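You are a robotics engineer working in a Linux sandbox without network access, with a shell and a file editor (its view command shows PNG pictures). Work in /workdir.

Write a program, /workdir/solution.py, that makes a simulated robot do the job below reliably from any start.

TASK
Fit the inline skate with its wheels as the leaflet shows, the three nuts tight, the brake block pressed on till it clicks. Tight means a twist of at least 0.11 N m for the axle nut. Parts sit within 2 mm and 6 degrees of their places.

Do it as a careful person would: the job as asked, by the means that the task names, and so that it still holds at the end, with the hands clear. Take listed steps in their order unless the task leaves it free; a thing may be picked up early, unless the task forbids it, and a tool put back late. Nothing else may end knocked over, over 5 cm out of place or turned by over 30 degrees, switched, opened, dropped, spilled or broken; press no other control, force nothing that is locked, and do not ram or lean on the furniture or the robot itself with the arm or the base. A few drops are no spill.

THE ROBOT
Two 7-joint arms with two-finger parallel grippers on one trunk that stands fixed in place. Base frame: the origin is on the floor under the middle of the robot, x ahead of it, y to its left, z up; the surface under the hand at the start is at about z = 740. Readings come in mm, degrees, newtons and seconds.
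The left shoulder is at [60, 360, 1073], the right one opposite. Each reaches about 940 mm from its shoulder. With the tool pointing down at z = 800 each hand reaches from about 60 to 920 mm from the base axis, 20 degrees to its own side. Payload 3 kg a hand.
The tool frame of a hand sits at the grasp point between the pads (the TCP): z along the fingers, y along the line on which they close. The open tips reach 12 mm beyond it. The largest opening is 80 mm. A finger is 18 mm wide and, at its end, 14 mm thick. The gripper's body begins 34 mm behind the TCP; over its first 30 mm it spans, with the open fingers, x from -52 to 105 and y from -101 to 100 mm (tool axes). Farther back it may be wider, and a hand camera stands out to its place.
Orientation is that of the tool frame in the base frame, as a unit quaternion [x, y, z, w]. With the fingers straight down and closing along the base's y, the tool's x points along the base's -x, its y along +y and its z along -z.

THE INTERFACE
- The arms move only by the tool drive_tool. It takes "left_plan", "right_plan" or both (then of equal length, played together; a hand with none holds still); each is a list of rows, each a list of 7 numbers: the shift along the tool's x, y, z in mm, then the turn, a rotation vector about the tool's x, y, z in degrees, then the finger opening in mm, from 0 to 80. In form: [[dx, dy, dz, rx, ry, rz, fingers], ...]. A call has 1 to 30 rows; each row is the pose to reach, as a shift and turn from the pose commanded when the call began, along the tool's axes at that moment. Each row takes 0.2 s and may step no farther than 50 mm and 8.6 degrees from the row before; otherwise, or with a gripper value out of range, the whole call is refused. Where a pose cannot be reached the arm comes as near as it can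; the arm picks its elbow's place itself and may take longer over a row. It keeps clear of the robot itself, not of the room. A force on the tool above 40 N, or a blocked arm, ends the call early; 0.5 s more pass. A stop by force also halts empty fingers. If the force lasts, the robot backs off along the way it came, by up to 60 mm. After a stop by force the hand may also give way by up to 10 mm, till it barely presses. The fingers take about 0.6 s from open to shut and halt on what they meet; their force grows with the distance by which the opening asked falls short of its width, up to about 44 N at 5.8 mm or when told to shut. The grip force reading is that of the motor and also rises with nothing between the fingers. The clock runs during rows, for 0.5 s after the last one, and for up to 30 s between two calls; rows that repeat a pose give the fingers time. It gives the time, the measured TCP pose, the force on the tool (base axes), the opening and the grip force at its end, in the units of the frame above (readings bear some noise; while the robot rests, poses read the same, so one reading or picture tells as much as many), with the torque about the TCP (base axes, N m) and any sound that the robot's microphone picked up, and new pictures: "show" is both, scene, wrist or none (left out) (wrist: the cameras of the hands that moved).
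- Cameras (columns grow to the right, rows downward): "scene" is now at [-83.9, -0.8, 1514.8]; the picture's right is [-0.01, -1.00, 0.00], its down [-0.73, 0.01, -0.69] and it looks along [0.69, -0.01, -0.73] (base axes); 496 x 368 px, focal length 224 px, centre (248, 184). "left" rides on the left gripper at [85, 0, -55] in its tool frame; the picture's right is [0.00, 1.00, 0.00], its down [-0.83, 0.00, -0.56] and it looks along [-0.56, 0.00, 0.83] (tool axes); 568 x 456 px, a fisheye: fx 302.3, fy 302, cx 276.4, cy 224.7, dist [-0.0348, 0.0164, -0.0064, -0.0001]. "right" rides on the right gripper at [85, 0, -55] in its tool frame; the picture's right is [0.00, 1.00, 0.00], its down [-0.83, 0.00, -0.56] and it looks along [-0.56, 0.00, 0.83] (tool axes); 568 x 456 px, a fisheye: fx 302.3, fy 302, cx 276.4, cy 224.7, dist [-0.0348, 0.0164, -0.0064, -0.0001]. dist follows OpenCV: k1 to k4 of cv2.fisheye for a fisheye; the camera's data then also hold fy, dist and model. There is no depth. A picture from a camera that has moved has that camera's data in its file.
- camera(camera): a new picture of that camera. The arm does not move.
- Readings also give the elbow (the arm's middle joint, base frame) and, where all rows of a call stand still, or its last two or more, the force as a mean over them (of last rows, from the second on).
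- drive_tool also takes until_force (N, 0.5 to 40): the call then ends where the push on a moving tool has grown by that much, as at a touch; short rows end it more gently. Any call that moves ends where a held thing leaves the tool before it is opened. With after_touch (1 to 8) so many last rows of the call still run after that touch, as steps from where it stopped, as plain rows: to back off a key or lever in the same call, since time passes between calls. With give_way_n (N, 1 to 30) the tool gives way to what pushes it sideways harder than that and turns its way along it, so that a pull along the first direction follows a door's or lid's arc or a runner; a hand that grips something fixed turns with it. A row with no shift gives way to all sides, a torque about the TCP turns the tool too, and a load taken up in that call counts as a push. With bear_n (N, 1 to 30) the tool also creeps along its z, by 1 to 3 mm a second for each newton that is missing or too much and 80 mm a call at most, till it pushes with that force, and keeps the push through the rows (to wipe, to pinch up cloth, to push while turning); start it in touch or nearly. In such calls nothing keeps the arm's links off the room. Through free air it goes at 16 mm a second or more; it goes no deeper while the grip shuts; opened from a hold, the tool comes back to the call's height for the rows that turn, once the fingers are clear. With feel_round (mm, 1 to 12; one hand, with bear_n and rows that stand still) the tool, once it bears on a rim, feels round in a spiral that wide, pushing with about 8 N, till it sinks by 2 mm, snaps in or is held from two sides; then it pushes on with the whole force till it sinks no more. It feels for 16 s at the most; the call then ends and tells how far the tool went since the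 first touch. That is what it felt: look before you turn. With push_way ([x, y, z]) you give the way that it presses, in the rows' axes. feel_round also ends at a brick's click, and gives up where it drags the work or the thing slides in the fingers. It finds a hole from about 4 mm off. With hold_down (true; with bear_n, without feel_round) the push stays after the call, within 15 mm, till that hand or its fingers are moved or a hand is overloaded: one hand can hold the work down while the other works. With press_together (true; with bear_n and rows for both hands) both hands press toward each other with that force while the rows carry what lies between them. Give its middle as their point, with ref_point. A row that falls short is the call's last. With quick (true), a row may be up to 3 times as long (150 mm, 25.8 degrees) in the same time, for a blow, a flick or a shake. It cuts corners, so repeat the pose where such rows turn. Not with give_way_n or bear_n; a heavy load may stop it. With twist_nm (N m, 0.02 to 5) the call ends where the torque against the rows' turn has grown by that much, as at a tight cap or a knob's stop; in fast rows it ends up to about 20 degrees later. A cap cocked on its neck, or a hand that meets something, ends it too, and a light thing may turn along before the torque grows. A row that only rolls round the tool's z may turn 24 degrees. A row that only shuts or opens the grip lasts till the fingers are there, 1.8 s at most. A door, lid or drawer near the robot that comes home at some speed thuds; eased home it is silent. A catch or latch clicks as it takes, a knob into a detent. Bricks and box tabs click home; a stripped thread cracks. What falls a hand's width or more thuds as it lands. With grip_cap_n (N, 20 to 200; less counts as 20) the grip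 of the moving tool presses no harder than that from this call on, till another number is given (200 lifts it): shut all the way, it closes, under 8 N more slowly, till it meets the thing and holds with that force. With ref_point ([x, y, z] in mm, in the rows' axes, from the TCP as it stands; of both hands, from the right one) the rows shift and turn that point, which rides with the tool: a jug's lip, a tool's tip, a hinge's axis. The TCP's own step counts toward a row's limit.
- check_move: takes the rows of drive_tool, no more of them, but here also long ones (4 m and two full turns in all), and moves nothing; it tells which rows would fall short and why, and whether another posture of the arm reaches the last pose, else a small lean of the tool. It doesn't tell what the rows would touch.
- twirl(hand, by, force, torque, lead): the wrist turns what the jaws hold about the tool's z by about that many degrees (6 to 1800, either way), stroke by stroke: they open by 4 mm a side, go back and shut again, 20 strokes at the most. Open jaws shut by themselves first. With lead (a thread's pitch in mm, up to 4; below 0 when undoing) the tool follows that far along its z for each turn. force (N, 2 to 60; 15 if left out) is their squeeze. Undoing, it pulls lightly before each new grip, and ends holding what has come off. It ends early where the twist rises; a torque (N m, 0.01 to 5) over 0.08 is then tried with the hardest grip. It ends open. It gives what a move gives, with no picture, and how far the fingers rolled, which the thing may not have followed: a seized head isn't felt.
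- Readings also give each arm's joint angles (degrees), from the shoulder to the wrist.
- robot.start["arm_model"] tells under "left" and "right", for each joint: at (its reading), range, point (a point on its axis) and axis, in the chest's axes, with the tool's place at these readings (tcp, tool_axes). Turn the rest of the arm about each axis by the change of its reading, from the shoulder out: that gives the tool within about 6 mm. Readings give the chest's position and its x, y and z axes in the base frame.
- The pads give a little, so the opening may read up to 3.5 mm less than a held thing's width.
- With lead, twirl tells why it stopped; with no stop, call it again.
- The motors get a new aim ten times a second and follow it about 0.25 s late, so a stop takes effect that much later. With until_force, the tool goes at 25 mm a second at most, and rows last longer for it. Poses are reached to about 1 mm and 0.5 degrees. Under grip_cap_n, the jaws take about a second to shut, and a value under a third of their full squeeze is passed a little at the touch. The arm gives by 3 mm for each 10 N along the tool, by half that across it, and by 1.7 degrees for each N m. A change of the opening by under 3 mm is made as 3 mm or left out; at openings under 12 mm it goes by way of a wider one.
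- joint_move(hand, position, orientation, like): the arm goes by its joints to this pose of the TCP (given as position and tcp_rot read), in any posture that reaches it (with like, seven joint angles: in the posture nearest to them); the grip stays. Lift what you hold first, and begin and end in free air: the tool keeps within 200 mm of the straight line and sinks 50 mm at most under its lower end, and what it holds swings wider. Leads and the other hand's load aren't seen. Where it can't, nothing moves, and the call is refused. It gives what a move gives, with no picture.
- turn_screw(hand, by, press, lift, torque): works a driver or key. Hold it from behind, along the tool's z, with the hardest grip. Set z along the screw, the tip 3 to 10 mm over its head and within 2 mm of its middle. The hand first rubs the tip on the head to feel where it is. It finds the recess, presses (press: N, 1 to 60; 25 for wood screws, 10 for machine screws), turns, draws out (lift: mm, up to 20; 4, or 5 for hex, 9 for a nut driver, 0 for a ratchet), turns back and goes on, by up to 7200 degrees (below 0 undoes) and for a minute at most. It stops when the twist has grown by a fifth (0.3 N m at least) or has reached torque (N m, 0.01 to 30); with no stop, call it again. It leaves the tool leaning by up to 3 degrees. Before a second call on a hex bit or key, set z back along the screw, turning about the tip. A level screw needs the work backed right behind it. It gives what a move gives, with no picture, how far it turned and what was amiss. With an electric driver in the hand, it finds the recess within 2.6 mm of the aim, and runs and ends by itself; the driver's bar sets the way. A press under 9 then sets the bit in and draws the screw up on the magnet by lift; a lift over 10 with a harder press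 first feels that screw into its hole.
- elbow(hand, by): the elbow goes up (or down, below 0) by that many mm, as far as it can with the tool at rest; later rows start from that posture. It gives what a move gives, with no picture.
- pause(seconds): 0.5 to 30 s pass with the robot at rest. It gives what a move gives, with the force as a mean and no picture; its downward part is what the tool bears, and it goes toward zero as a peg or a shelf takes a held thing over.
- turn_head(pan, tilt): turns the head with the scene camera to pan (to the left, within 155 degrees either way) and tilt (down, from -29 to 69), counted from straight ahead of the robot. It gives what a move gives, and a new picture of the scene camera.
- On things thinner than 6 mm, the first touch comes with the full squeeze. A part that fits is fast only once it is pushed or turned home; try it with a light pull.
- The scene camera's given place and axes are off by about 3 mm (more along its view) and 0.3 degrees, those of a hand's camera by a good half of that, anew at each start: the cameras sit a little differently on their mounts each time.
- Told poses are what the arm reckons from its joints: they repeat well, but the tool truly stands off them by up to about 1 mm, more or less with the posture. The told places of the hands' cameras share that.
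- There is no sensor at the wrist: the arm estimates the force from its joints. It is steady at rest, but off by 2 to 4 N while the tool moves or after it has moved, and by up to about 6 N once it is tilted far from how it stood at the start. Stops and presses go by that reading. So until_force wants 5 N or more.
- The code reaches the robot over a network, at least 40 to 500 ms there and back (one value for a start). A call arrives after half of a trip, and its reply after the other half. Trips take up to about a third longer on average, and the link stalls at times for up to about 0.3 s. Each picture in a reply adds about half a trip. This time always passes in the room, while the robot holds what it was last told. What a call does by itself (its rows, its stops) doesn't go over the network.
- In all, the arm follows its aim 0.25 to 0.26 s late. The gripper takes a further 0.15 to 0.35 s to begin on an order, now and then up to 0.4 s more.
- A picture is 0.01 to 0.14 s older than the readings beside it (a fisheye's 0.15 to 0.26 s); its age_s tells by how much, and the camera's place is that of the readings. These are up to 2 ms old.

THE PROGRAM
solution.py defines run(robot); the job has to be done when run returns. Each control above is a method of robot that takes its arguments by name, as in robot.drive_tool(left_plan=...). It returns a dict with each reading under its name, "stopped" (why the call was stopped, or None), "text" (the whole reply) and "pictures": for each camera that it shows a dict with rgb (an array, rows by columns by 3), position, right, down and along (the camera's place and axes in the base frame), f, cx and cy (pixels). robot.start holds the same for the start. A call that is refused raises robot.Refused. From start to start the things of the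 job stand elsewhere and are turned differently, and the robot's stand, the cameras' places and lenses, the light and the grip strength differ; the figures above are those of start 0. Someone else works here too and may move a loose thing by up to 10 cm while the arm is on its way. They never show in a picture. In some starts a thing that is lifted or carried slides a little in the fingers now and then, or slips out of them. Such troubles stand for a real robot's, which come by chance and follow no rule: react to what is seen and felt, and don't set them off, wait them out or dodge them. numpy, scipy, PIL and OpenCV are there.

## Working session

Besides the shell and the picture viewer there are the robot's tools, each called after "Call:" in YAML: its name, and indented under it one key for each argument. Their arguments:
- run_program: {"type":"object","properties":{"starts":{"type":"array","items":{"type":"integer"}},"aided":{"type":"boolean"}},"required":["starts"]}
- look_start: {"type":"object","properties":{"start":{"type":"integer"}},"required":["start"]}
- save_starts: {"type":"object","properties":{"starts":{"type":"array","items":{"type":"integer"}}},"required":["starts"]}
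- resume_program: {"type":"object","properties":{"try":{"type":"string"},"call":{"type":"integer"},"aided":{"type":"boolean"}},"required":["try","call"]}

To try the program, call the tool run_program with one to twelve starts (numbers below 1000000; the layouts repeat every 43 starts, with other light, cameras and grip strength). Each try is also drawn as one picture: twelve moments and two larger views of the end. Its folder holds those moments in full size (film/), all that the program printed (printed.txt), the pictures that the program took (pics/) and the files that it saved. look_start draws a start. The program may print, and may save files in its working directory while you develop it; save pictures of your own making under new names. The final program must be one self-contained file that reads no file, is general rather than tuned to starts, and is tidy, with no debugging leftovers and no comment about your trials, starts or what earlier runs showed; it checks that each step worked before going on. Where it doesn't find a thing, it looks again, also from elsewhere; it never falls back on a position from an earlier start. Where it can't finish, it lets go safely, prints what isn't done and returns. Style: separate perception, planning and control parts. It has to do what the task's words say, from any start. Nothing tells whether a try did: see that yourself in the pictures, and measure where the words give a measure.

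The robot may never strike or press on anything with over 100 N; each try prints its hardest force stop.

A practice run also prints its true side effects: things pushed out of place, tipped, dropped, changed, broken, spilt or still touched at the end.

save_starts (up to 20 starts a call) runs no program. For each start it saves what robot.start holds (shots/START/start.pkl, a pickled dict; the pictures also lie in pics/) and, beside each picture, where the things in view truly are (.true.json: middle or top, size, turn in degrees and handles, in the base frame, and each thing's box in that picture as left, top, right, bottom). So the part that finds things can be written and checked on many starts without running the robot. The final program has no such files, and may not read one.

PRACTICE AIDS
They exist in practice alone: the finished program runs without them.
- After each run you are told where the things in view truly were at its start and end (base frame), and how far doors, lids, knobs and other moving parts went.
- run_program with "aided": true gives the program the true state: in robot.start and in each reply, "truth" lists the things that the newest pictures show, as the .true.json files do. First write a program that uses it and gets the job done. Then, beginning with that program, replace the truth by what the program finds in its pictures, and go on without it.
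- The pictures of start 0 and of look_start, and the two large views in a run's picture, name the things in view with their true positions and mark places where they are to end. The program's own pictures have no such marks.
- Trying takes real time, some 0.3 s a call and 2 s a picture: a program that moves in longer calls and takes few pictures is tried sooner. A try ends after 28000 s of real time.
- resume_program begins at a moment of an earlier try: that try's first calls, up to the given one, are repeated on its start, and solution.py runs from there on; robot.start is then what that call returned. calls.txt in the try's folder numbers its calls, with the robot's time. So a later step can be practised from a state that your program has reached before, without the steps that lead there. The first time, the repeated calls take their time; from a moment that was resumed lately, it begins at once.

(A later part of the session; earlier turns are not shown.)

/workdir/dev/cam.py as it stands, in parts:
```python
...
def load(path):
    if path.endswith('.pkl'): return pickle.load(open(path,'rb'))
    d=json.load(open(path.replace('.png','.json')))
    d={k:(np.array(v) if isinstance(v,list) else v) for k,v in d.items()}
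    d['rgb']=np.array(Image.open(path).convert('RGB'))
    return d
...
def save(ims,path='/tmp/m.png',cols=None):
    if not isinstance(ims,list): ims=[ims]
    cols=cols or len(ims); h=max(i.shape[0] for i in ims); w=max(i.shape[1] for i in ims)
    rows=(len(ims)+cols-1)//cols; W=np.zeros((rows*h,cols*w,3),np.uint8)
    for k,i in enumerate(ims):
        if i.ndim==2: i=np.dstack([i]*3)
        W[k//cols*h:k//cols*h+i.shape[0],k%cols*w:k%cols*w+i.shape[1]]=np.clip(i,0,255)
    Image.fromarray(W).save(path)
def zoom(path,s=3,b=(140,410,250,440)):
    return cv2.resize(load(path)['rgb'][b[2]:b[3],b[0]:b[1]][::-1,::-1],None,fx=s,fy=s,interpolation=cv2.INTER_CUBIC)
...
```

Call:
run_program:
  starts: [2,3,5,6,8,9,10,12]
  aided: true

```text
start 2: the program ran to its end; ended at 166 s after 105 calls; force stops 1, the hardest at 45 N; side effects: none; picture: runs/021_start2/film.png
truly, at the start (base frame, mm): wheel bearing middle [545.0, 75.0, 763.0], turned -90.0 degrees; wheel bearing middle [605.0, 75.0, 763.0], turned -90.0 degrees; bearing spacer middle [665.0, 75.0, 765.0], turned -90.0 degrees; skate wheel middle [687.0, -328.0, 764.0], turned 50.0 degrees; axle washer middle [725.0, 75.0, 765.0], turned -90.0 degrees; wheel bearing middle [545.0, 140.0, 763.0], turned -90.0 degrees; wheel bearing middle [605.0, 140.0, 763.0], turned -90.0 degrees; bearing spacer middle [665.0, 140.0, 765.0], turned -90.0 degrees; skate wheel middle [728.0, -432.0, 764.0], turned 12.0 degrees; axle washer middle [725.0, 140.0, 765.0], turned -90.0 degrees; wheel bearing middle [545.0, 205.0, 763.0], turned -90.0 degrees; wheel bearing middle [605.0, 205.0, 763.0], turned -90.0 degrees; bearing spacer middle [665.0, 205.0, 765.0], turned -90.0 degrees; skate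 wheel middle [787.0, -537.0, 764.0], turned -28.0 degrees; axle washer middle [725.0, 205.0, 765.0], turned -90.0 degrees; frame plate middle [545.0, -140.0, 764.0], turned -90.0 degrees
truly, at the end (base frame, mm): wheel bearing middle [545.0, 75.0, 763.0], turned -90.0 degrees; wheel bearing middle [605.0, 75.0, 763.0], turned -90.0 degrees; bearing spacer middle [665.0, 75.0, 765.0], turned -90.0 degrees; skate wheel middle [687.0, -310.0, 764.0], turned 53.0 degrees; axle washer middle [725.0, 75.0, 765.0], turned -90.0 degrees; wheel bearing middle [545.0, 140.0, 763.0], turned -90.0 degrees; wheel bearing middle [605.0, 140.0, 763.0], turned -90.0 degrees; bearing spacer middle [665.0, 140.0, 765.0], turned -90.0 degrees; skate wheel middle [728.0, -433.0, 764.0], turned 11.0 degrees; axle washer middle [725.0, 140.0, 765.0], turned -90.0 degrees; wheel bearing middle [545.0, 205.0, 763.0], turned -90.0 degrees; wheel bearing middle [605.0, 205.0, 763.0], turned -90.0 degrees; bearing spacer middle [665.0, 205.0, 765.0], turned -90.0 degrees; skate wheel middle [787.0, -537.0, 764.0], turned -28.0 degrees; axle washer middle [725.0, 205.0, 765.0], turned -90.0 degrees; frame plate middle [545.0, -140.0, 764.0], turned -90.0 degrees
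P [ 545. -140.    0.]
bearing0 27 grip ([-0.0, 0.0, -9.0], 0) w20.8 | up ([0.0, -0.0, -10.0], 0) w20.8 | over ([0.0, -0.0, -10.0], 0) w20.8 | wait ([0.0, 0.0, -10.0], 0) w20.8 | back ([0.0, 0.0, -9.0], 0) w20.8
bearing1 52 grip ([0.0, 1.0, -9.0], 0) w20.8 | up ([0.0, 0.0, -10.0], 0) w20.8 | over ([0.0, -0.0, -10.0], 0) w20.8 | wait ([0.0, 0.0, -9.0], 0) w20.8 | back ([1.0, 0.0, -10.0], 0) w20.8
spacer2 77 grip ([0.0, 0.0, -8.0], 0) w12.0 | up ([-0.0, 0.0, -9.0], 0) w12.0 | over ([0.0, -0.0, -8.0], 0) w12.0 | wait ([0.0, 0.0, -9.0], 0) w12.0 | back ([-0.0, -0.0, -9.0], 0) w12.0
washer3 102 grip ([-0.0, -0.0, -9.0], 0) w16.8 | up ([0.0, -0.0, -9.0], 0) w16.8 | over ([-0.0, 0.0, -9.0], 0) w16.8 | wait ([-0.0, 0.0, -10.0], 0) w16.8 | back ([-0.0, 0.0, -9.0], 0) w16.8
wheel0 136 grip ([-6.0, 21.0, -23.0], 0) w27.5 STOP stopped in row 1 (right hand): the force on the tool passed its limit  | up ([0.0, 17.0, -110.0], 0) w0.0 | over ([42.0, -80.0, -110.0], 0) w0.0 | wait ([42.0, -80.0, -109.0], 0) w0.0 | back ([0.0, 19.0, -43.0], 0) w0.0
wheel1 162 grip ([0.0, -1.0, -6.0], 0) w58.0 | up ([0.0, -2.0, -112.0], 0) w39.8 STOP stopped in row 3 (right hand): the held thing left the tool; the comma | over ([42.0, -80.0, -111.0], 0) w0.0 | wait ([42.0, -80.0, -111.0], 0) w0.0 | back ([0.0, -1.0, -26.0], 0) w0.0

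start 3: the program ran to its end; ended at 137 s after 105 calls; force stops 0; side effects: none; picture: runs/021_start3/film.png
truly, at the start (base frame, mm): wheel bearing middle [595.0, 175.0, 763.0], turned -90.0 degrees; wheel bearing middle [655.0, 175.0, 763.0], turned -90.0 degrees; bearing spacer middle [715.0, 175.0, 765.0], turned -90.0 degrees; skate wheel middle [700.0, -247.0, 764.0], turned 16.0 degrees; axle washer middle [775.0, 175.0, 765.0], turned -90.0 degrees; wheel bearing middle [595.0, 240.0, 763.0], turned -90.0 degrees; wheel bearing middle [655.0, 240.0, 763.0], turned -90.0 degrees; bearing spacer middle [715.0, 240.0, 765.0], turned -90.0 degrees; skate wheel middle [792.0, -422.0, 764.0], turned -117.0 degrees; axle washer middle [775.0, 240.0, 765.0], turned -90.0 degrees; wheel bearing middle [595.0, 305.0, 763.0], turned -90.0 degrees; wheel bearing middle [655.0, 305.0, 763.0], turned -90.0 degrees; bearing spacer middle [715.0, 305.0, 765.0], turned -90.0 degrees; skate wheel middle [681.0, -393.0, 764.0], turned -3.0 degrees; axle washer middle [775.0, 305.0, 765.0], turned -90.0 degrees; frame plate middle [595.0, -40.0, 764.0], turned -90.0 degrees
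truly, at the end (base frame, mm): wheel bearing middle [595.0, 175.0, 763.0], turned -90.0 degrees; wheel bearing middle [655.0, 175.0, 763.0], turned -90.0 degrees; bearing spacer middle [715.0, 175.0, 765.0], turned -90.0 degrees; skate wheel middle [699.0, -248.0, 764.0], turned 15.0 degrees; axle washer middle [775.0, 175.0, 765.0], turned -90.0 degrees; wheel bearing middle [595.0, 240.0, 763.0], turned -90.0 degrees; wheel bearing middle [655.0, 240.0, 763.0], turned -90.0 degrees; bearing spacer middle [715.0, 240.0, 765.0], turned -90.0 degrees; skate wheel middle [792.0, -422.0, 764.0], turned -117.0 degrees; axle washer middle [775.0, 240.0, 765.0], turned -90.0 degrees; wheel bearing middle [595.0, 305.0, 763.0], turned -90.0 degrees; wheel bearing middle [655.0, 305.0, 763.0], turned -90.0 degrees; bearing spacer middle [715.0, 305.0, 765.0], turned -90.0 degrees; skate wheel middle [681.0, -393.0, 764.0], turned -3.0 degrees; axle washer middle [775.0, 305.0, 765.0], turned -90.0 degrees; frame plate middle [595.0, -40.0, 764.0], turned -90.0 degrees
P [595. -40.   0.]
bearing0 23 grip ([0.0, 0.0, -9.0], 0) w20.8 | up ([0.0, -0.0, -9.0], 0) w20.8 | over ([0.0, 0.0, -10.0], 0) w20.8 | wait ([0.0, 0.0, -10.0], 0) w20.8 | back ([0.0, 0.0, -10.0], 0) w20.8
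bearing1 44 grip ([0.0, -0.0, -10.0], 0) w20.8 | up ([0.0, 0.0, -10.0], 0) w20.8 | over ([-0.0, 0.0, -10.0], 0) w20.8 | wait ([-0.0, 0.0, -10.0], 0) w20.8 | back ([-0.0, -0.0, -10.0], 0) w20.8
spacer2 64 grip ([0.0, -0.0, -8.0], 0) w12.1 | up ([0.0, 0.0, -8.0], 0) w12.1 | over ([-0.0, 0.0, -8.0], 0) w12.1 | wait ([-0.0, 0.0, -8.0], 0) w12.1 | back ([0.0, 0.0, -8.0], 0) w12.1
washer3 85 grip ([0.0, -0.0, -10.0], 0) w16.8 | up ([0.0, -0.0, -10.0], 0) w16.8 | over ([0.0, -0.0, -10.0], 0) w16.8 | wait ([0.0, 0.0, -11.0], 0) w16.8 | back ([0.0, -0.0, -10.0], 0) w16.8
wheel0 112 grip ([0.0, -0.0, -5.0], 0) w58.5 | up ([-0.0, 0.0, -5.0], 0) w58.5 | over ([0.0, 0.0, -6.0], 0) w58.5 | wait ([0.0, 1.0, -5.0], 0) w58.5 | back ([1.0, 0.0, -5.0], 0) w58.5
wheel1 134 grip ([-0.0, -0.0, -5.0], 0) w58.6 | up ([-0.0, 0.0, -5.0], 0) w58.6 | over ([-0.0, -0.0, -5.0], 0) w58.6 | wait ([-0.0, 0.0, -5.0], 0) w58.6 | back ([-0.0, -1.0, -5.0], 0) w58.6

start 5: the program ran to its end; ended at 153 s after 105 calls; force stops 0; side effects: none; picture: runs/021_start5/film.png
truly, at the start (base frame, mm): wheel bearing middle [595.0, 225.0, 763.0], turned -90.0 degrees; wheel bearing middle [655.0, 225.0, 763.0], turned -90.0 degrees; bearing spacer middle [715.0, 225.0, 765.0], turned -90.0 degrees; skate wheel middle [556.0, -231.0, 764.0], turned 90.0 degrees; axle washer middle [775.0, 225.0, 765.0], turned -90.0 degrees; wheel bearing middle [595.0, 290.0, 763.0], turned -90.0 degrees; wheel bearing middle [655.0, 290.0, 763.0], turned -90.0 degrees; bearing spacer middle [715.0, 290.0, 765.0], turned -90.0 degrees; skate wheel middle [802.0, -300.0, 764.0], turned -112.0 degrees; axle washer middle [775.0, 290.0, 765.0], turned -90.0 degrees; wheel bearing middle [595.0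, 355.0, 763.0], turned -90.0 degrees; wheel bearing middle [655.0, 355.0, 763.0], turned -90.0 degrees; bearing spacer middle [715.0, 355.0, 765.0], turned -90.0 degrees; skate wheel middle [704.0, -394.0, 764.0], turned -175.0 degrees; axle washer middle [775.0, 355.0, 765.0], turned -90.0 degrees; frame plate middle [595.0, 10.0, 764.0], turned -90.0 degrees
truly, at the end (base frame, mm): wheel bearing middle [595.0, 225.0, 763.0], turned -90.0 degrees; wheel bearing middle [655.0, 225.0, 763.0], turned -90.0 degrees; bearing spacer middle [716.0, 225.0, 765.0], turned -90.0 degrees; skate wheel middle [556.0, -231.0, 764.0], turned 90.0 degrees; axle washer middle [775.0, 225.0, 765.0], turned -90.0 degrees; wheel bearing middle [595.0, 290.0, 763.0], turned -90.0 degrees; wheel bearing middle [656.0, 290.0, 763.0], turned -90.0 degrees; bearing spacer middle [715.0, 290.0, 765.0], turned -90.0 degrees; skate wheel middle [802.0, -300.0, 764.0], turned -112.0 degrees; axle washer middle [775.0, 290.0, 765.0], turned -90.0 degrees; wheel bearing middle [595.0, 355.0, 763.0], turned -90.0 degrees; wheel bearing middle [655.0, 355.0, 763.0], turned -90.0 degrees; bearing spacer middle [715.0, 355.0, 765.0], turned -90.0 degrees; skate wheel middle [704.0, -394.0, 764.0], turned -175.0 degrees; axle washer middle [775.0, 355.0, 765.0], turned -90.0 degrees; frame plate middle [595.0, 10.0, 764.0], turned -90.0 degrees
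P [595.  10.   0.]
bearing0 26 grip ([-0.0, -0.0, -9.0], 0) w21.0 | up ([-1.0, 0.0, -10.0], 0) w21.0 | over ([-1.0, -0.0, -10.0], 0) w21.0 | wait ([-1.0, -0.0, -10.0], 0) w21.0 | back ([-1.0, -0.0, -10.0], 0) w21.0
bearing1 51 grip ([0.0, 0.0, -9.0], 0) w21.0 | up ([0.0, 0.0, -10.0], 0) w21.0 | over ([-0.0, 0.0, -10.0], 0) w21.0 | wait ([-1.0, 0.0, -10.0], 0) w21.0 | back ([0.0, 0.0, -10.0], 0) w21.0
spacer2 72 grip ([-0.0, 0.0, -8.0], 0) w12.2 | up ([-0.0, 0.0, -8.0], 0) w12.2 | over ([0.0, -0.0, -8.0], 0) w12.2 | wait ([-0.0, 0.0, -8.0], 0) w12.2 | back ([0.0, 0.0, -7.0], 0) w12.2
washer3 94 grip ([-0.0, 0.0, -9.0], 0) w17.0 | up ([-1.0, 0.0, -9.0], 0) w17.0 | over ([-0.0, -0.0, -9.0], 0) w17.0 | wait ([-0.0, 0.0, -9.0], 0) w17.0 | back ([0.0, -0.0, -10.0], 0) w17.0
wheel0 125 grip ([0.0, 0.0, -5.0], 0) w59.0 | up ([1.0, -0.0, -5.0], 0) w59.0 | over ([1.0, -0.0, -6.0], 0) w59.0 | wait ([0.0, -0.0, -6.0], 0) w59.0 | back ([1.0, -1.0, -6.0], 0) w59.0
wheel1 149 grip ([-1.0, -0.0, -5.0], 0) w59.0 | up ([-0.0, 0.0, -5.0], 0) w59.0 | over ([-1.0, 0.0, -6.0], 0) w59.0 | wait ([-1.0, -0.0, -6.0], 0) w59.0 | back ([-1.0, -0.0, -6.0], 0) w59.0

start 6: the program ran to its end; ended at 158 s after 105 calls; force stops 0; side effects: none; picture: runs/021_start6/film.png
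truly, at the start (base frame, mm): wheel bearing middle [545.0, 225.0, 763.0], turned -90.0 degrees; wheel bearing middle [605.0, 225.0, 763.0], turned -90.0 degrees; bearing spacer middle [665.0, 225.0, 765.0], turned -90.0 degrees; skate wheel middle [765.0, -178.0, 764.0], turned 107.0 degrees; axle washer middle [725.0, 225.0, 765.0], turned -90.0 degrees; wheel bearing middle [545.0, 290.0, 763.0], turned -90.0 degrees; wheel bearing middle [605.0, 290.0, 763.0], turned -90.0 degrees; bearing spacer middle [665.0, 290.0, 765.0], turned -90.0 degrees; skate wheel middle [785.0, -316.0, 764.0], turned 165.0 degrees; axle washer middle [725.0, 290.0, 765.0], turned -90.0 degrees; wheel bearing middle [545.0, 355.0, 763.0], turned -90.0 degrees; wheel bearing middle [605.0, 355.0, 763.0], turned -90.0 degrees; bearing spacer middle [665.0, 355.0, 765.0], turned -90.0 degrees; skate wheel middle [681.0, -308.0, 764.0], turned 135.0 degrees; axle washer middle [725.0, 355.0, 765.0], turned -90.0 degrees; frame plate middle [545.0, 10.0, 764.0], turned -90.0 degrees
truly, at the end (base frame, mm): wheel bearing middle [544.0, 225.0, 763.0], turned -90.0 degrees; wheel bearing middle [605.0, 225.0, 763.0], turned -90.0 degrees; bearing spacer middle [665.0, 225.0, 765.0], turned -90.0 degrees; skate wheel middle [765.0, -177.0, 764.0], turned 107.0 degrees; axle washer middle [725.0, 225.0, 765.0], turned -90.0 degrees; wheel bearing middle [545.0, 290.0, 763.0], turned -90.0 degrees; wheel bearing middle [605.0, 290.0, 763.0], turned -90.0 degrees; bearing spacer middle [665.0, 290.0, 765.0], turned -90.0 degrees; skate wheel middle [785.0, -315.0, 764.0], turned 168.0 degrees; axle washer middle [725.0, 290.0, 765.0], turned -90.0 degrees; wheel bearing middle [545.0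, 355.0, 763.0], turned -90.0 degrees; wheel bearing middle [605.0, 355.0, 763.0], turned -90.0 degrees; bearing spacer middle [665.0, 355.0, 765.0], turned -90.0 degrees; skate wheel middle [681.0, -308.0, 764.0], turned 135.0 degrees; axle washer middle [725.0, 355.0, 765.0], turned -90.0 degrees; frame plate middle [545.0, 10.0, 764.0], turned -90.0 degrees
P [545.  10.   0.]
bearing0 26 grip ([-0.0, 0.0, -9.0], 0) w20.7 | up ([0.0, -0.0, -10.0], 0) w20.7 | over ([-0.0, 0.0, -10.0], 0) w20.7 | wait ([-0.0, 0.0, -10.0], 0) w20.7 | back ([-1.0, -0.0, -9.0], 0) w20.7
bearing1 50 grip ([-0.0, -0.0, -9.0], 0) w20.7 | up ([-1.0, -0.0, -9.0], 0) w20.7 | over ([-0.0, -1.0, -10.0], 0) w20.7 | wait ([0.0, 0.0, -10.0], 0) w20.7 | back ([-0.0, -0.0, -10.0], 0) w20.7
spacer2 72 grip ([1.0, 0.0, -8.0], 0) w12.2 | up ([1.0, -1.0, -8.0], 0) w12.2 | over ([1.0, -0.0, -8.0], 0) w12.2 | wait ([1.0, -1.0, -8.0], 0) w12.2 | back ([0.0, -1.0, -8.0], 0) w12.2
washer3 95 grip ([1.0, -0.0, -10.0], 0) w17.0 | up ([1.0, -0.0, -10.0], 0) w17.0 | over ([1.0, 0.0, -9.0], 0) w17.0 | wait ([1.0, -0.0, -9.0], 0) w17.0 | back ([1.0, -0.0, -9.0], 0) w17.0
wheel0 128 grip ([-0.0, 1.0, -6.0], 0) w58.8 | up ([0.0, 1.0, -6.0], 0) w58.8 | over ([-0.0, 2.0, -5.0], 0) w58.8 | wait ([-1.0, 1.0, -5.0], 0) w58.8 | back ([0.0, 1.0, -5.0], 0) w58.8
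wheel1 154 grip ([-0.0, 1.0, -5.0], 1) w58.5 | up ([-1.0, 1.0, -4.0], 2) w58.1 | over ([-1.0, 1.0, -4.0], 2) w58.1 | wait ([-1.0, 1.0, -4.0], 2) w58.1 | back ([-1.0, 1.0, -4.0], 2) w58.1

start 8: the program ran to its end; ended at 121 s after 105 calls; force stops 0; side effects: none; picture: runs/021_start8/film.png
truly, at the start (base frame, mm): wheel bearing middle [495.0, 125.0, 763.0], turned -90.0 degrees; wheel bearing middle [555.0, 125.0, 763.0], turned -90.0 degrees; bearing spacer middle [615.0, 125.0, 765.0], turned -90.0 degrees; skate wheel middle [775.0, -303.0, 764.0], turned -20.0 degrees; axle washer middle [675.0, 125.0, 765.0], turned -90.0 degrees; wheel bearing middle [495.0, 190.0, 763.0], turned -90.0 degrees; wheel bearing middle [555.0, 190.0, 763.0], turned -90.0 degrees; bearing spacer middle [615.0, 190.0, 765.0], turned -90.0 degrees; skate wheel middle [682.0, -370.0, 764.0], turned 16.0 degrees; axle washer middle [675.0, 190.0, 765.0], turned -90.0 degrees; wheel bearing middle [495.0, 255.0, 763.0], turned -90.0 degrees; wheel bearing middle [555.0, 255.0, 763.0], turned -90.0 degrees; bearing spacer middle [615.0, 255.0, 765.0], turned -90.0 degrees; skate wheel middle [526.0, -487.0, 764.0], turned 68.0 degrees; axle washer middle [675.0, 255.0, 765.0], turned -90.0 degrees; frame plate middle [495.0, -90.0, 764.0], turned -90.0 degrees
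truly, at the end (base frame, mm): wheel bearing middle [495.0, 124.0, 763.0], turned -90.0 degrees; wheel bearing middle [555.0, 125.0, 763.0], turned -90.0 degrees; bearing spacer middle [615.0, 125.0, 765.0], turned -70.0 degrees; skate wheel middle [775.0, -303.0, 764.0], turned -20.0 degrees; axle washer middle [676.0, 125.0, 765.0], turned -90.0 degrees; wheel bearing middle [495.0, 190.0, 763.0], turned -90.0 degrees; wheel bearing middle [556.0, 190.0, 763.0], turned -90.0 degrees; bearing spacer middle [615.0, 190.0, 765.0], turned -90.0 degrees; skate wheel middle [683.0, -369.0, 764.0], turned 13.0 degrees; axle washer middle [675.0, 190.0, 765.0], turned -90.0 degrees; wheel bearing middle [495.0, 255.0, 763.0], turned -90.0 degrees; wheel bearing middle [555.0, 255.0, 763.0], turned -90.0 degrees; bearing spacer middle [615.0, 255.0, 765.0], turned -90.0 degrees; skate wheel middle [526.0, -487.0, 764.0], turned 68.0 degrees; axle washer middle [675.0, 255.0, 765.0], turned -90.0 degrees; frame plate middle [495.0, -90.0, 764.0], turned -90.0 degrees
P [495. -90.   0.]
bearing0 19 grip ([-0.0, 0.0, -9.0], 0) w20.9 | up ([0.0, 0.0, -10.0], 0) w20.9 | over ([-0.0, 0.0, -10.0], 0) w20.9 | wait ([0.0, 0.0, -10.0], 0) w20.9 | back ([-0.0, -0.0, -10.0], 0) w20.9
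bearing1 39 grip ([0.0, 0.0, -9.0], 0) w20.9 | up ([0.0, 0.0, -9.0], 0) w20.9 | over ([0.0, 0.0, -10.0], 0) w20.9 | wait ([-0.0, -0.0, -9.0], 0) w20.9 | back ([0.0, -1.0, -9.0], 0) w20.9
spacer2 57 grip ([1.0, 0.0, -8.0], 0) w12.2 | up ([1.0, -0.0, -8.0], 0) w12.2 | over ([1.0, -0.0, -8.0], 0) w12.2 | wait ([1.0, 0.0, -9.0], 0) w12.2 | back ([1.0, 0.0, -8.0], 0) w11.3
washer3 76 grip ([1.0, 1.0, -10.0], 0) w16.8 | up ([1.0, 0.0, -10.0], 0) w16.8 | over ([1.0, 0.0, -10.0], 0) w16.8 | wait ([0.0, 1.0, -10.0], 0) w16.8 | back ([0.0, -0.0, -10.0], 0) w16.8
wheel0 101 grip ([1.0, 0.0, -5.0], 0) w58.9 | up ([1.0, 0.0, -5.0], 0) w58.9 | over ([1.0, 0.0, -5.0], 0) w58.9 | wait ([1.0, 0.0, -5.0], 0) w58.9 | back ([0.0, 0.0, -5.0], 0) w58.9
wheel1 119 grip ([0.0, 1.0, -5.0], 0) w58.6 | up ([1.0, 1.0, -110.0], 2) w51.6 | over ([4.0, -4.0, -111.0], 0) w0.0 STOP stopped in row 1 (right hand): the held thing left the tool; the comma | wait ([4.0, -4.0, -111.0], 0) w0.0 | back ([1.0, 1.0, -26.0], 0) w0.0

start 9: the program ran to its end; ended at 132 s after 105 calls; force stops 1, the hardest at 40 N; side effects: none; picture: runs/021_start9/film.png
truly, at the start (base frame, mm): wheel bearing middle [495.0, 225.0, 763.0], turned -90.0 degrees; wheel bearing middle [555.0, 225.0, 763.0], turned -90.0 degrees; bearing spacer middle [615.0, 225.0, 765.0], turned -90.0 degrees; skate wheel middle [610.0, -178.0, 764.0], turned -177.0 degrees; axle washer middle [675.0, 225.0, 765.0], turned -90.0 degrees; wheel bearing middle [495.0, 290.0, 763.0], turned -90.0 degrees; wheel bearing middle [555.0, 290.0, 763.0], turned -90.0 degrees; bearing spacer middle [615.0, 290.0, 765.0], turned -90.0 degrees; skate wheel middle [539.0, -379.0, 764.0], turned -8.0 degrees; axle washer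 middle [675.0, 290.0, 765.0], turned -90.0 degrees; wheel bearing middle [495.0, 355.0, 763.0], turned -90.0 degrees; wheel bearing middle [555.0, 355.0, 763.0], turned -90.0 degrees; bearing spacer middle [615.0, 355.0, 765.0], turned -90.0 degrees; skate wheel middle [615.0, -281.0, 764.0], turned -57.0 degrees; axle washer middle [675.0, 355.0, 765.0], turned -90.0 degrees; frame plate middle [495.0, 10.0, 764.0], turned -90.0 degrees
truly, at the end (base frame, mm): wheel bearing middle [495.0, 225.0, 763.0], turned -90.0 degrees; wheel bearing middle [555.0, 225.0, 763.0], turned -90.0 degrees; bearing spacer middle [614.0, 226.0, 765.0], turned -90.0 degrees; skate wheel middle [610.0, -178.0, 764.0], turned -178.0 degrees; axle washer middle [675.0, 225.0, 765.0], turned -90.0 degrees; wheel bearing middle [495.0, 290.0, 763.0], turned -90.0 degrees; wheel bearing middle [556.0, 290.0, 763.0], turned -90.0 degrees; bearing spacer middle [615.0, 290.0, 765.0], turned -90.0 degrees; skate wheel middle [539.0, -379.0, 764.0], turned -9.0 degrees; axle washer middle [675.0, 290.0, 765.0], turned -90.0 degrees; wheel bearing middle [495.0, 355.0, 763.0], turned -90.0 degrees; wheel bearing middle [555.0, 355.0, 763.0], turned -90.0 degrees; bearing spacer middle [615.0, 355.0, 765.0], turned -90.0 degrees; skate wheel middle [615.0, -281.0, 764.0], turned -57.0 degrees; axle washer middle [675.0, 355.0, 765.0], turned -90.0 degrees; frame plate middle [495.0, 10.0, 764.0], turned -90.0 degrees
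P [495.  10.   0.]
bearing0 19 grip ([0.0, 0.0, -9.0], 0) w20.8 | up ([0.0, 0.0, -10.0], 0) w20.8 | over ([-0.0, 0.0, -9.0], 0) w20.8 | wait ([0.0, 0.0, -10.0], 0) w20.8 | back ([0.0, 0.0, -9.0], 0) w20.8
bearing1 40 grip ([-0.0, -0.0, -9.0], 0) w20.8 | up ([-0.0, -0.0, -9.0], 0) w20.8 | over ([-1.0, -0.0, -9.0], 0) w20.8 | wait ([-1.0, -0.0, -10.0], 0) w20.8 | back ([-0.0, 0.0, -10.0], 0) w20.8
spacer2 58 grip ([-0.0, 0.0, -9.0], 0) w12.2 | up ([0.0, 0.0, -9.0], 0) w12.2 | over ([0.0, -0.0, -9.0], 0) w12.2 | wait ([0.0, 0.0, -9.0], 0) w12.2 | back ([0.0, -0.0, -9.0], 0) w12.2
washer3 78 grip ([1.0, 0.0, -9.0], 0) w16.9 | up ([1.0, -0.0, -9.0], 0) w16.9 | over ([1.0, -0.0, -9.0], 0) w16.9 | wait ([1.0, 0.0, -9.0], 0) w16.9 | back ([1.0, 0.0, -9.0], 0) w16.9
wheel0 105 grip ([-0.0, -1.0, -30.0], 0) w0.0 | up ([-0.0, -0.0, -111.0], 0) w0.0 | over ([15.0, -97.0, -111.0], 0) w0.0 | wait ([16.0, -98.0, -111.0], 0) w0.0 | back ([-0.0, 0.0, -50.0], 0) w0.0
wheel1 128 grip ([-1.0, 0.0, -5.0], 0) w58.3 | up ([-1.0, -0.0, -6.0], 0) w58.3 | over ([-0.0, -1.0, -6.0], 0) w58.3 | wait ([-1.0, 0.0, -6.0], 0) w58.3 | back ([-0.0, 0.0, -6.0], 0) w58.3

start 10: the program ran to its end; ended at 112 s after 89 calls; force stops 0; side effects: none; picture: runs/021_start10/film.png
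truly, at the start (base frame, mm): wheel bearing middle [595.0, 125.0, 763.0], turned -90.0 degrees; wheel bearing middle [655.0, 125.0, 763.0], turned -90.0 degrees; bearing spacer middle [715.0, 125.0, 765.0], turned -90.0 degrees; skate wheel middle [874.0, -294.0, 764.0], turned 25.0 degrees; axle washer middle [775.0, 125.0, 765.0], turned -90.0 degrees; wheel bearing middle [595.0, 190.0, 763.0], turned -90.0 degrees; wheel bearing middle [655.0, 190.0, 763.0], turned -90.0 degrees; bearing spacer middle [715.0, 190.0, 765.0], turned -90.0 degrees; skate wheel middle [843.0, -424.0, 764.0], turned -140.0 degrees; axle washer middle [775.0, 190.0, 765.0], turned -90.0 degrees; wheel bearing middle [595.0, 255.0, 763.0], turned -90.0 degrees; wheel bearing middle [655.0, 255.0, 763.0], turned -90.0 degrees; bearing spacer middle [715.0, 255.0, 765.0], turned -90.0 degrees; skate wheel middle [690.0, -436.0, 764.0], turned -82.0 degrees; axle washer middle [775.0, 255.0, 765.0], turned -90.0 degrees; frame plate middle [595.0, -90.0, 764.0], turned -90.0 degrees
truly, at the end (base frame, mm): wheel bearing middle [595.0, 125.0, 763.0], turned -90.0 degrees; wheel bearing middle [655.0, 125.0, 763.0], turned -90.0 degrees; bearing spacer middle [715.0, 125.0, 765.0], turned -90.0 degrees; skate wheel middle [874.0, -294.0, 764.0], turned 25.0 degrees; axle washer middle [775.0, 125.0, 765.0], turned -70.0 degrees; wheel bearing middle [595.0, 190.0, 763.0], turned -90.0 degrees; wheel bearing middle [655.0, 191.0, 763.0], turned -90.0 degrees; bearing spacer middle [715.0, 190.0, 765.0], turned -90.0 degrees; skate wheel middle [843.0, -424.0, 764.0], turned -140.0 degrees; axle washer middle [775.0, 190.0, 765.0], turned -90.0 degrees; wheel bearing middle [595.0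, 255.0, 763.0], turned -90.0 degrees; wheel bearing middle [655.0, 255.0, 763.0], turned -90.0 degrees; bearing spacer middle [715.0, 255.0, 765.0], turned -90.0 degrees; skate wheel middle [690.0, -436.0, 764.0], turned -82.0 degrees; axle washer middle [775.0, 255.0, 765.0], turned -90.0 degrees; frame plate middle [595.0, -90.0, 764.0], turned -90.0 degrees
P [595. -90.   0.]
bearing0 20 grip ([-0.0, 0.0, -9.0], 0) w20.9 | up ([-1.0, -0.0, -10.0], 0) w20.9 | over ([0.0, -0.0, -10.0], 0) w20.9 | wait ([-1.0, -0.0, -10.0], 0) w20.9 | back ([-0.0, -0.0, -10.0], 0) w20.9
bearing1 41 grip ([0.0, 0.0, -9.0], 0) w20.9 | up ([1.0, -0.0, -9.0], 0) w20.9 | over ([1.0, 0.0, -10.0], 0) w20.9 | wait ([0.0, -0.0, -10.0], 0) w20.9 | back ([0.0, -0.0, -10.0], 0) w20.9
spacer2 62 grip ([1.0, -0.0, -9.0], 0) w12.2 | up ([1.0, 0.0, -9.0], 0) w12.2 | over ([0.0, -0.0, -9.0], 0) w12.2 | wait ([1.0, -0.0, -9.0], 0) w12.2 | back ([1.0, -0.0, -8.0], 0) w12.2
washer3 80 grip ([1.0, -0.0, -9.0], 0) w16.8 | up ([1.0, -0.0, -10.0], 0) w16.1 | over ([1.0, 0.0, -10.0], 0) w16.1 | wait ([1.0, -0.0, -9.0], 0) w16.1 | back ([1.0, -0.0, -9.0], 0) w16.1
wheel1 109 grip ([1.0, 0.0, -5.0], 0) w58.7 | up ([0.0, -0.0, -6.0], 0) w58.7 | over ([0.0, -0.0, -6.0], 0) w58.7 | wait ([1.0, 0.0, -6.0], 0) w58.7 | back ([1.0, 0.0, -6.0], 0) w58.7

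start 12: the program crashed; ended at 0 s after 1 calls; force stops 0; side effects: none; picture: runs/021_start12/film.png
truly, at the start (base frame, mm): wheel bearing middle [495.0, 175.0, 763.0], turned -90.0 degrees; wheel bearing middle [555.0, 175.0, 763.0], turned -90.0 degrees; bearing spacer middle [615.0, 175.0, 765.0], turned -90.0 degrees; skate wheel middle [739.0, -237.0, 764.0], turned 4.0 degrees; axle washer middle [675.0, 175.0, 765.0], turned -90.0 degrees; wheel bearing middle [495.0, 240.0, 763.0], turned -90.0 degrees; wheel bearing middle [555.0, 240.0, 763.0], turned -90.0 degrees; bearing spacer middle [615.0, 240.0, 765.0], turned -90.0 degrees; skate wheel middle [576.0, -362.0, 764.0], turned 10.0 degrees; axle washer middle [675.0, 240.0, 765.0], turned -90.0 degrees; wheel bearing middle [495.0, 305.0, 763.0], turned -90.0 degrees; wheel bearing middle [555.0, 305.0, 763.0], turned -90.0 degrees; bearing spacer middle [615.0, 305.0, 765.0], turned -90.0 degrees; skate wheel middle [665.0, -390.0, 764.0], turned 82.0 degrees; axle washer middle [675.0, 305.0, 765.0], turned -90.0 degrees; frame plate middle [495.0, -40.0, 764.0], turned -90.0 degrees
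truly, at the end (base frame, mm): wheel bearing middle [495.0, 175.0, 763.0], turned -90.0 degrees; wheel bearing middle [555.0, 175.0, 763.0], turned -90.0 degrees; bearing spacer middle [615.0, 175.0, 765.0], turned -90.0 degrees; skate wheel middle [739.0, -237.0, 764.0], turned 4.0 degrees; axle washer middle [675.0, 175.0, 765.0], turned -90.0 degrees; wheel bearing middle [495.0, 240.0, 763.0], turned -90.0 degrees; wheel bearing middle [555.0, 240.0, 763.0], turned -90.0 degrees; bearing spacer middle [615.0, 240.0, 765.0], turned -90.0 degrees; skate wheel middle [576.0, -362.0, 764.0], turned 10.0 degrees; axle washer middle [675.0, 240.0, 765.0], turned -90.0 degrees; wheel bearing middle [495.0, 305.0, 763.0], turned -90.0 degrees; wheel bearing middle [555.0, 305.0, 763.0], turned -90.0 degrees; bearing spacer middle [615.0, 305.0, 765.0], turned -90.0 degrees; skate wheel middle [665.0, -390.0, 764.0], turned 82.0 degrees; axle washer middle [675.0, 305.0, 765.0], turned -90.0 degrees; frame plate middle [495.0, -40.0, 764.0], turned -90.0 degrees
P [495. -40.   0.]
Traceback (most recent call last):
  File "solution.py", line 134, in run
    R.go([600, -400, 980], down(0, -25), hold=1)
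    ~~~~^^^^^^^^^^^^^^^^^^^^^^^^^^^^^^^^^^^^^^^^
  File "solution.py", line 37, in go
    rep = s.path(pts[i:i + 30], **kw)
  File "solution.py", line 24, in path
    s.take(s.r.drive_tool(**{s.side + '_plan': rows}, **kw))
           ~~~~~~~~~~~~~~^^^^^^^^^^^^^^^^^^^^^^^^^^^^^^^^^^
Refused: 80.1 is not a number from 0 to 80
```

```bash
cd /workdir/dev; python - <<'EOF'
from cam import *
import glob
ims=[]
for s in (1,4,7,15):
    for n in ('washer_look','spacer_low','bearing_look'):
        ims.append(zoom(f'../runs/020_start{s}/{n}.pkl',1.5,(95,455,110,400)))
save(ims,cols=3)
for d in sorted(glob.glob('../runs/02[01]_*')):
    P=None;out=set()
    for f in glob.glob(d+'/*.pkl'):
        for t in load(f)['truth']:
            if t['name']=='frame plate' and t['centre'][2]==764: P=np.array(t['centre'])
            if t['name'] not in ('frame plate','wheel bearing','bearing spacer','axle washer','skate wheel','axle nut','brake block','skate parts board') and t['centre'][2]>745 and t['name']!='inline skate': out.add((t['name'],tuple(t['centre']),tuple(t['size']) if 'size' in t else None,t.get('yaw')))
    if P is not None: print(d[-8:],P[:2],[(n,tuple(int(v) for v in np.array(c)-P*[1,1,0]),s,y) for n,c,s,y in out])
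EOF
```

```text
0_start1 [495.  10.] [('small laundry basket', (320, 535, 782), (160.0, 270.0, 85.0), -90.0), ('blue football shirt', (321, 540, 782), None, None), ('inline skate leaflet', (432, -3, 873), (420.0, 193.0, 265.0), -94.0)]
_start15 [545. -40.] [('inline skate leaflet', (440, 75, 873), (420.0, 193.0, 265.0), -86.0), ('blue football shirt', (321, 540, 782), None, None), ('small laundry basket', (320, 535, 782), (160.0, 270.0, 85.0), -90.0)]
0_start4 [495. -40.] [('inline skate leaflet', (438, 29, 873), (420.0, 193.0, 265.0), -96.0), ('blue football shirt', (321, 540, 782), None, None)]
0_start7 [645. -40.] []
_start10 [595. -90.] []
1_start2 [ 545. -140.] []
1_start3 [595. -40.] []
1_start5 [595.  10.] []
1_start6 [545.  10.] []
1_start8 [495. -90.] []
1_start9 [495.  10.] []
```

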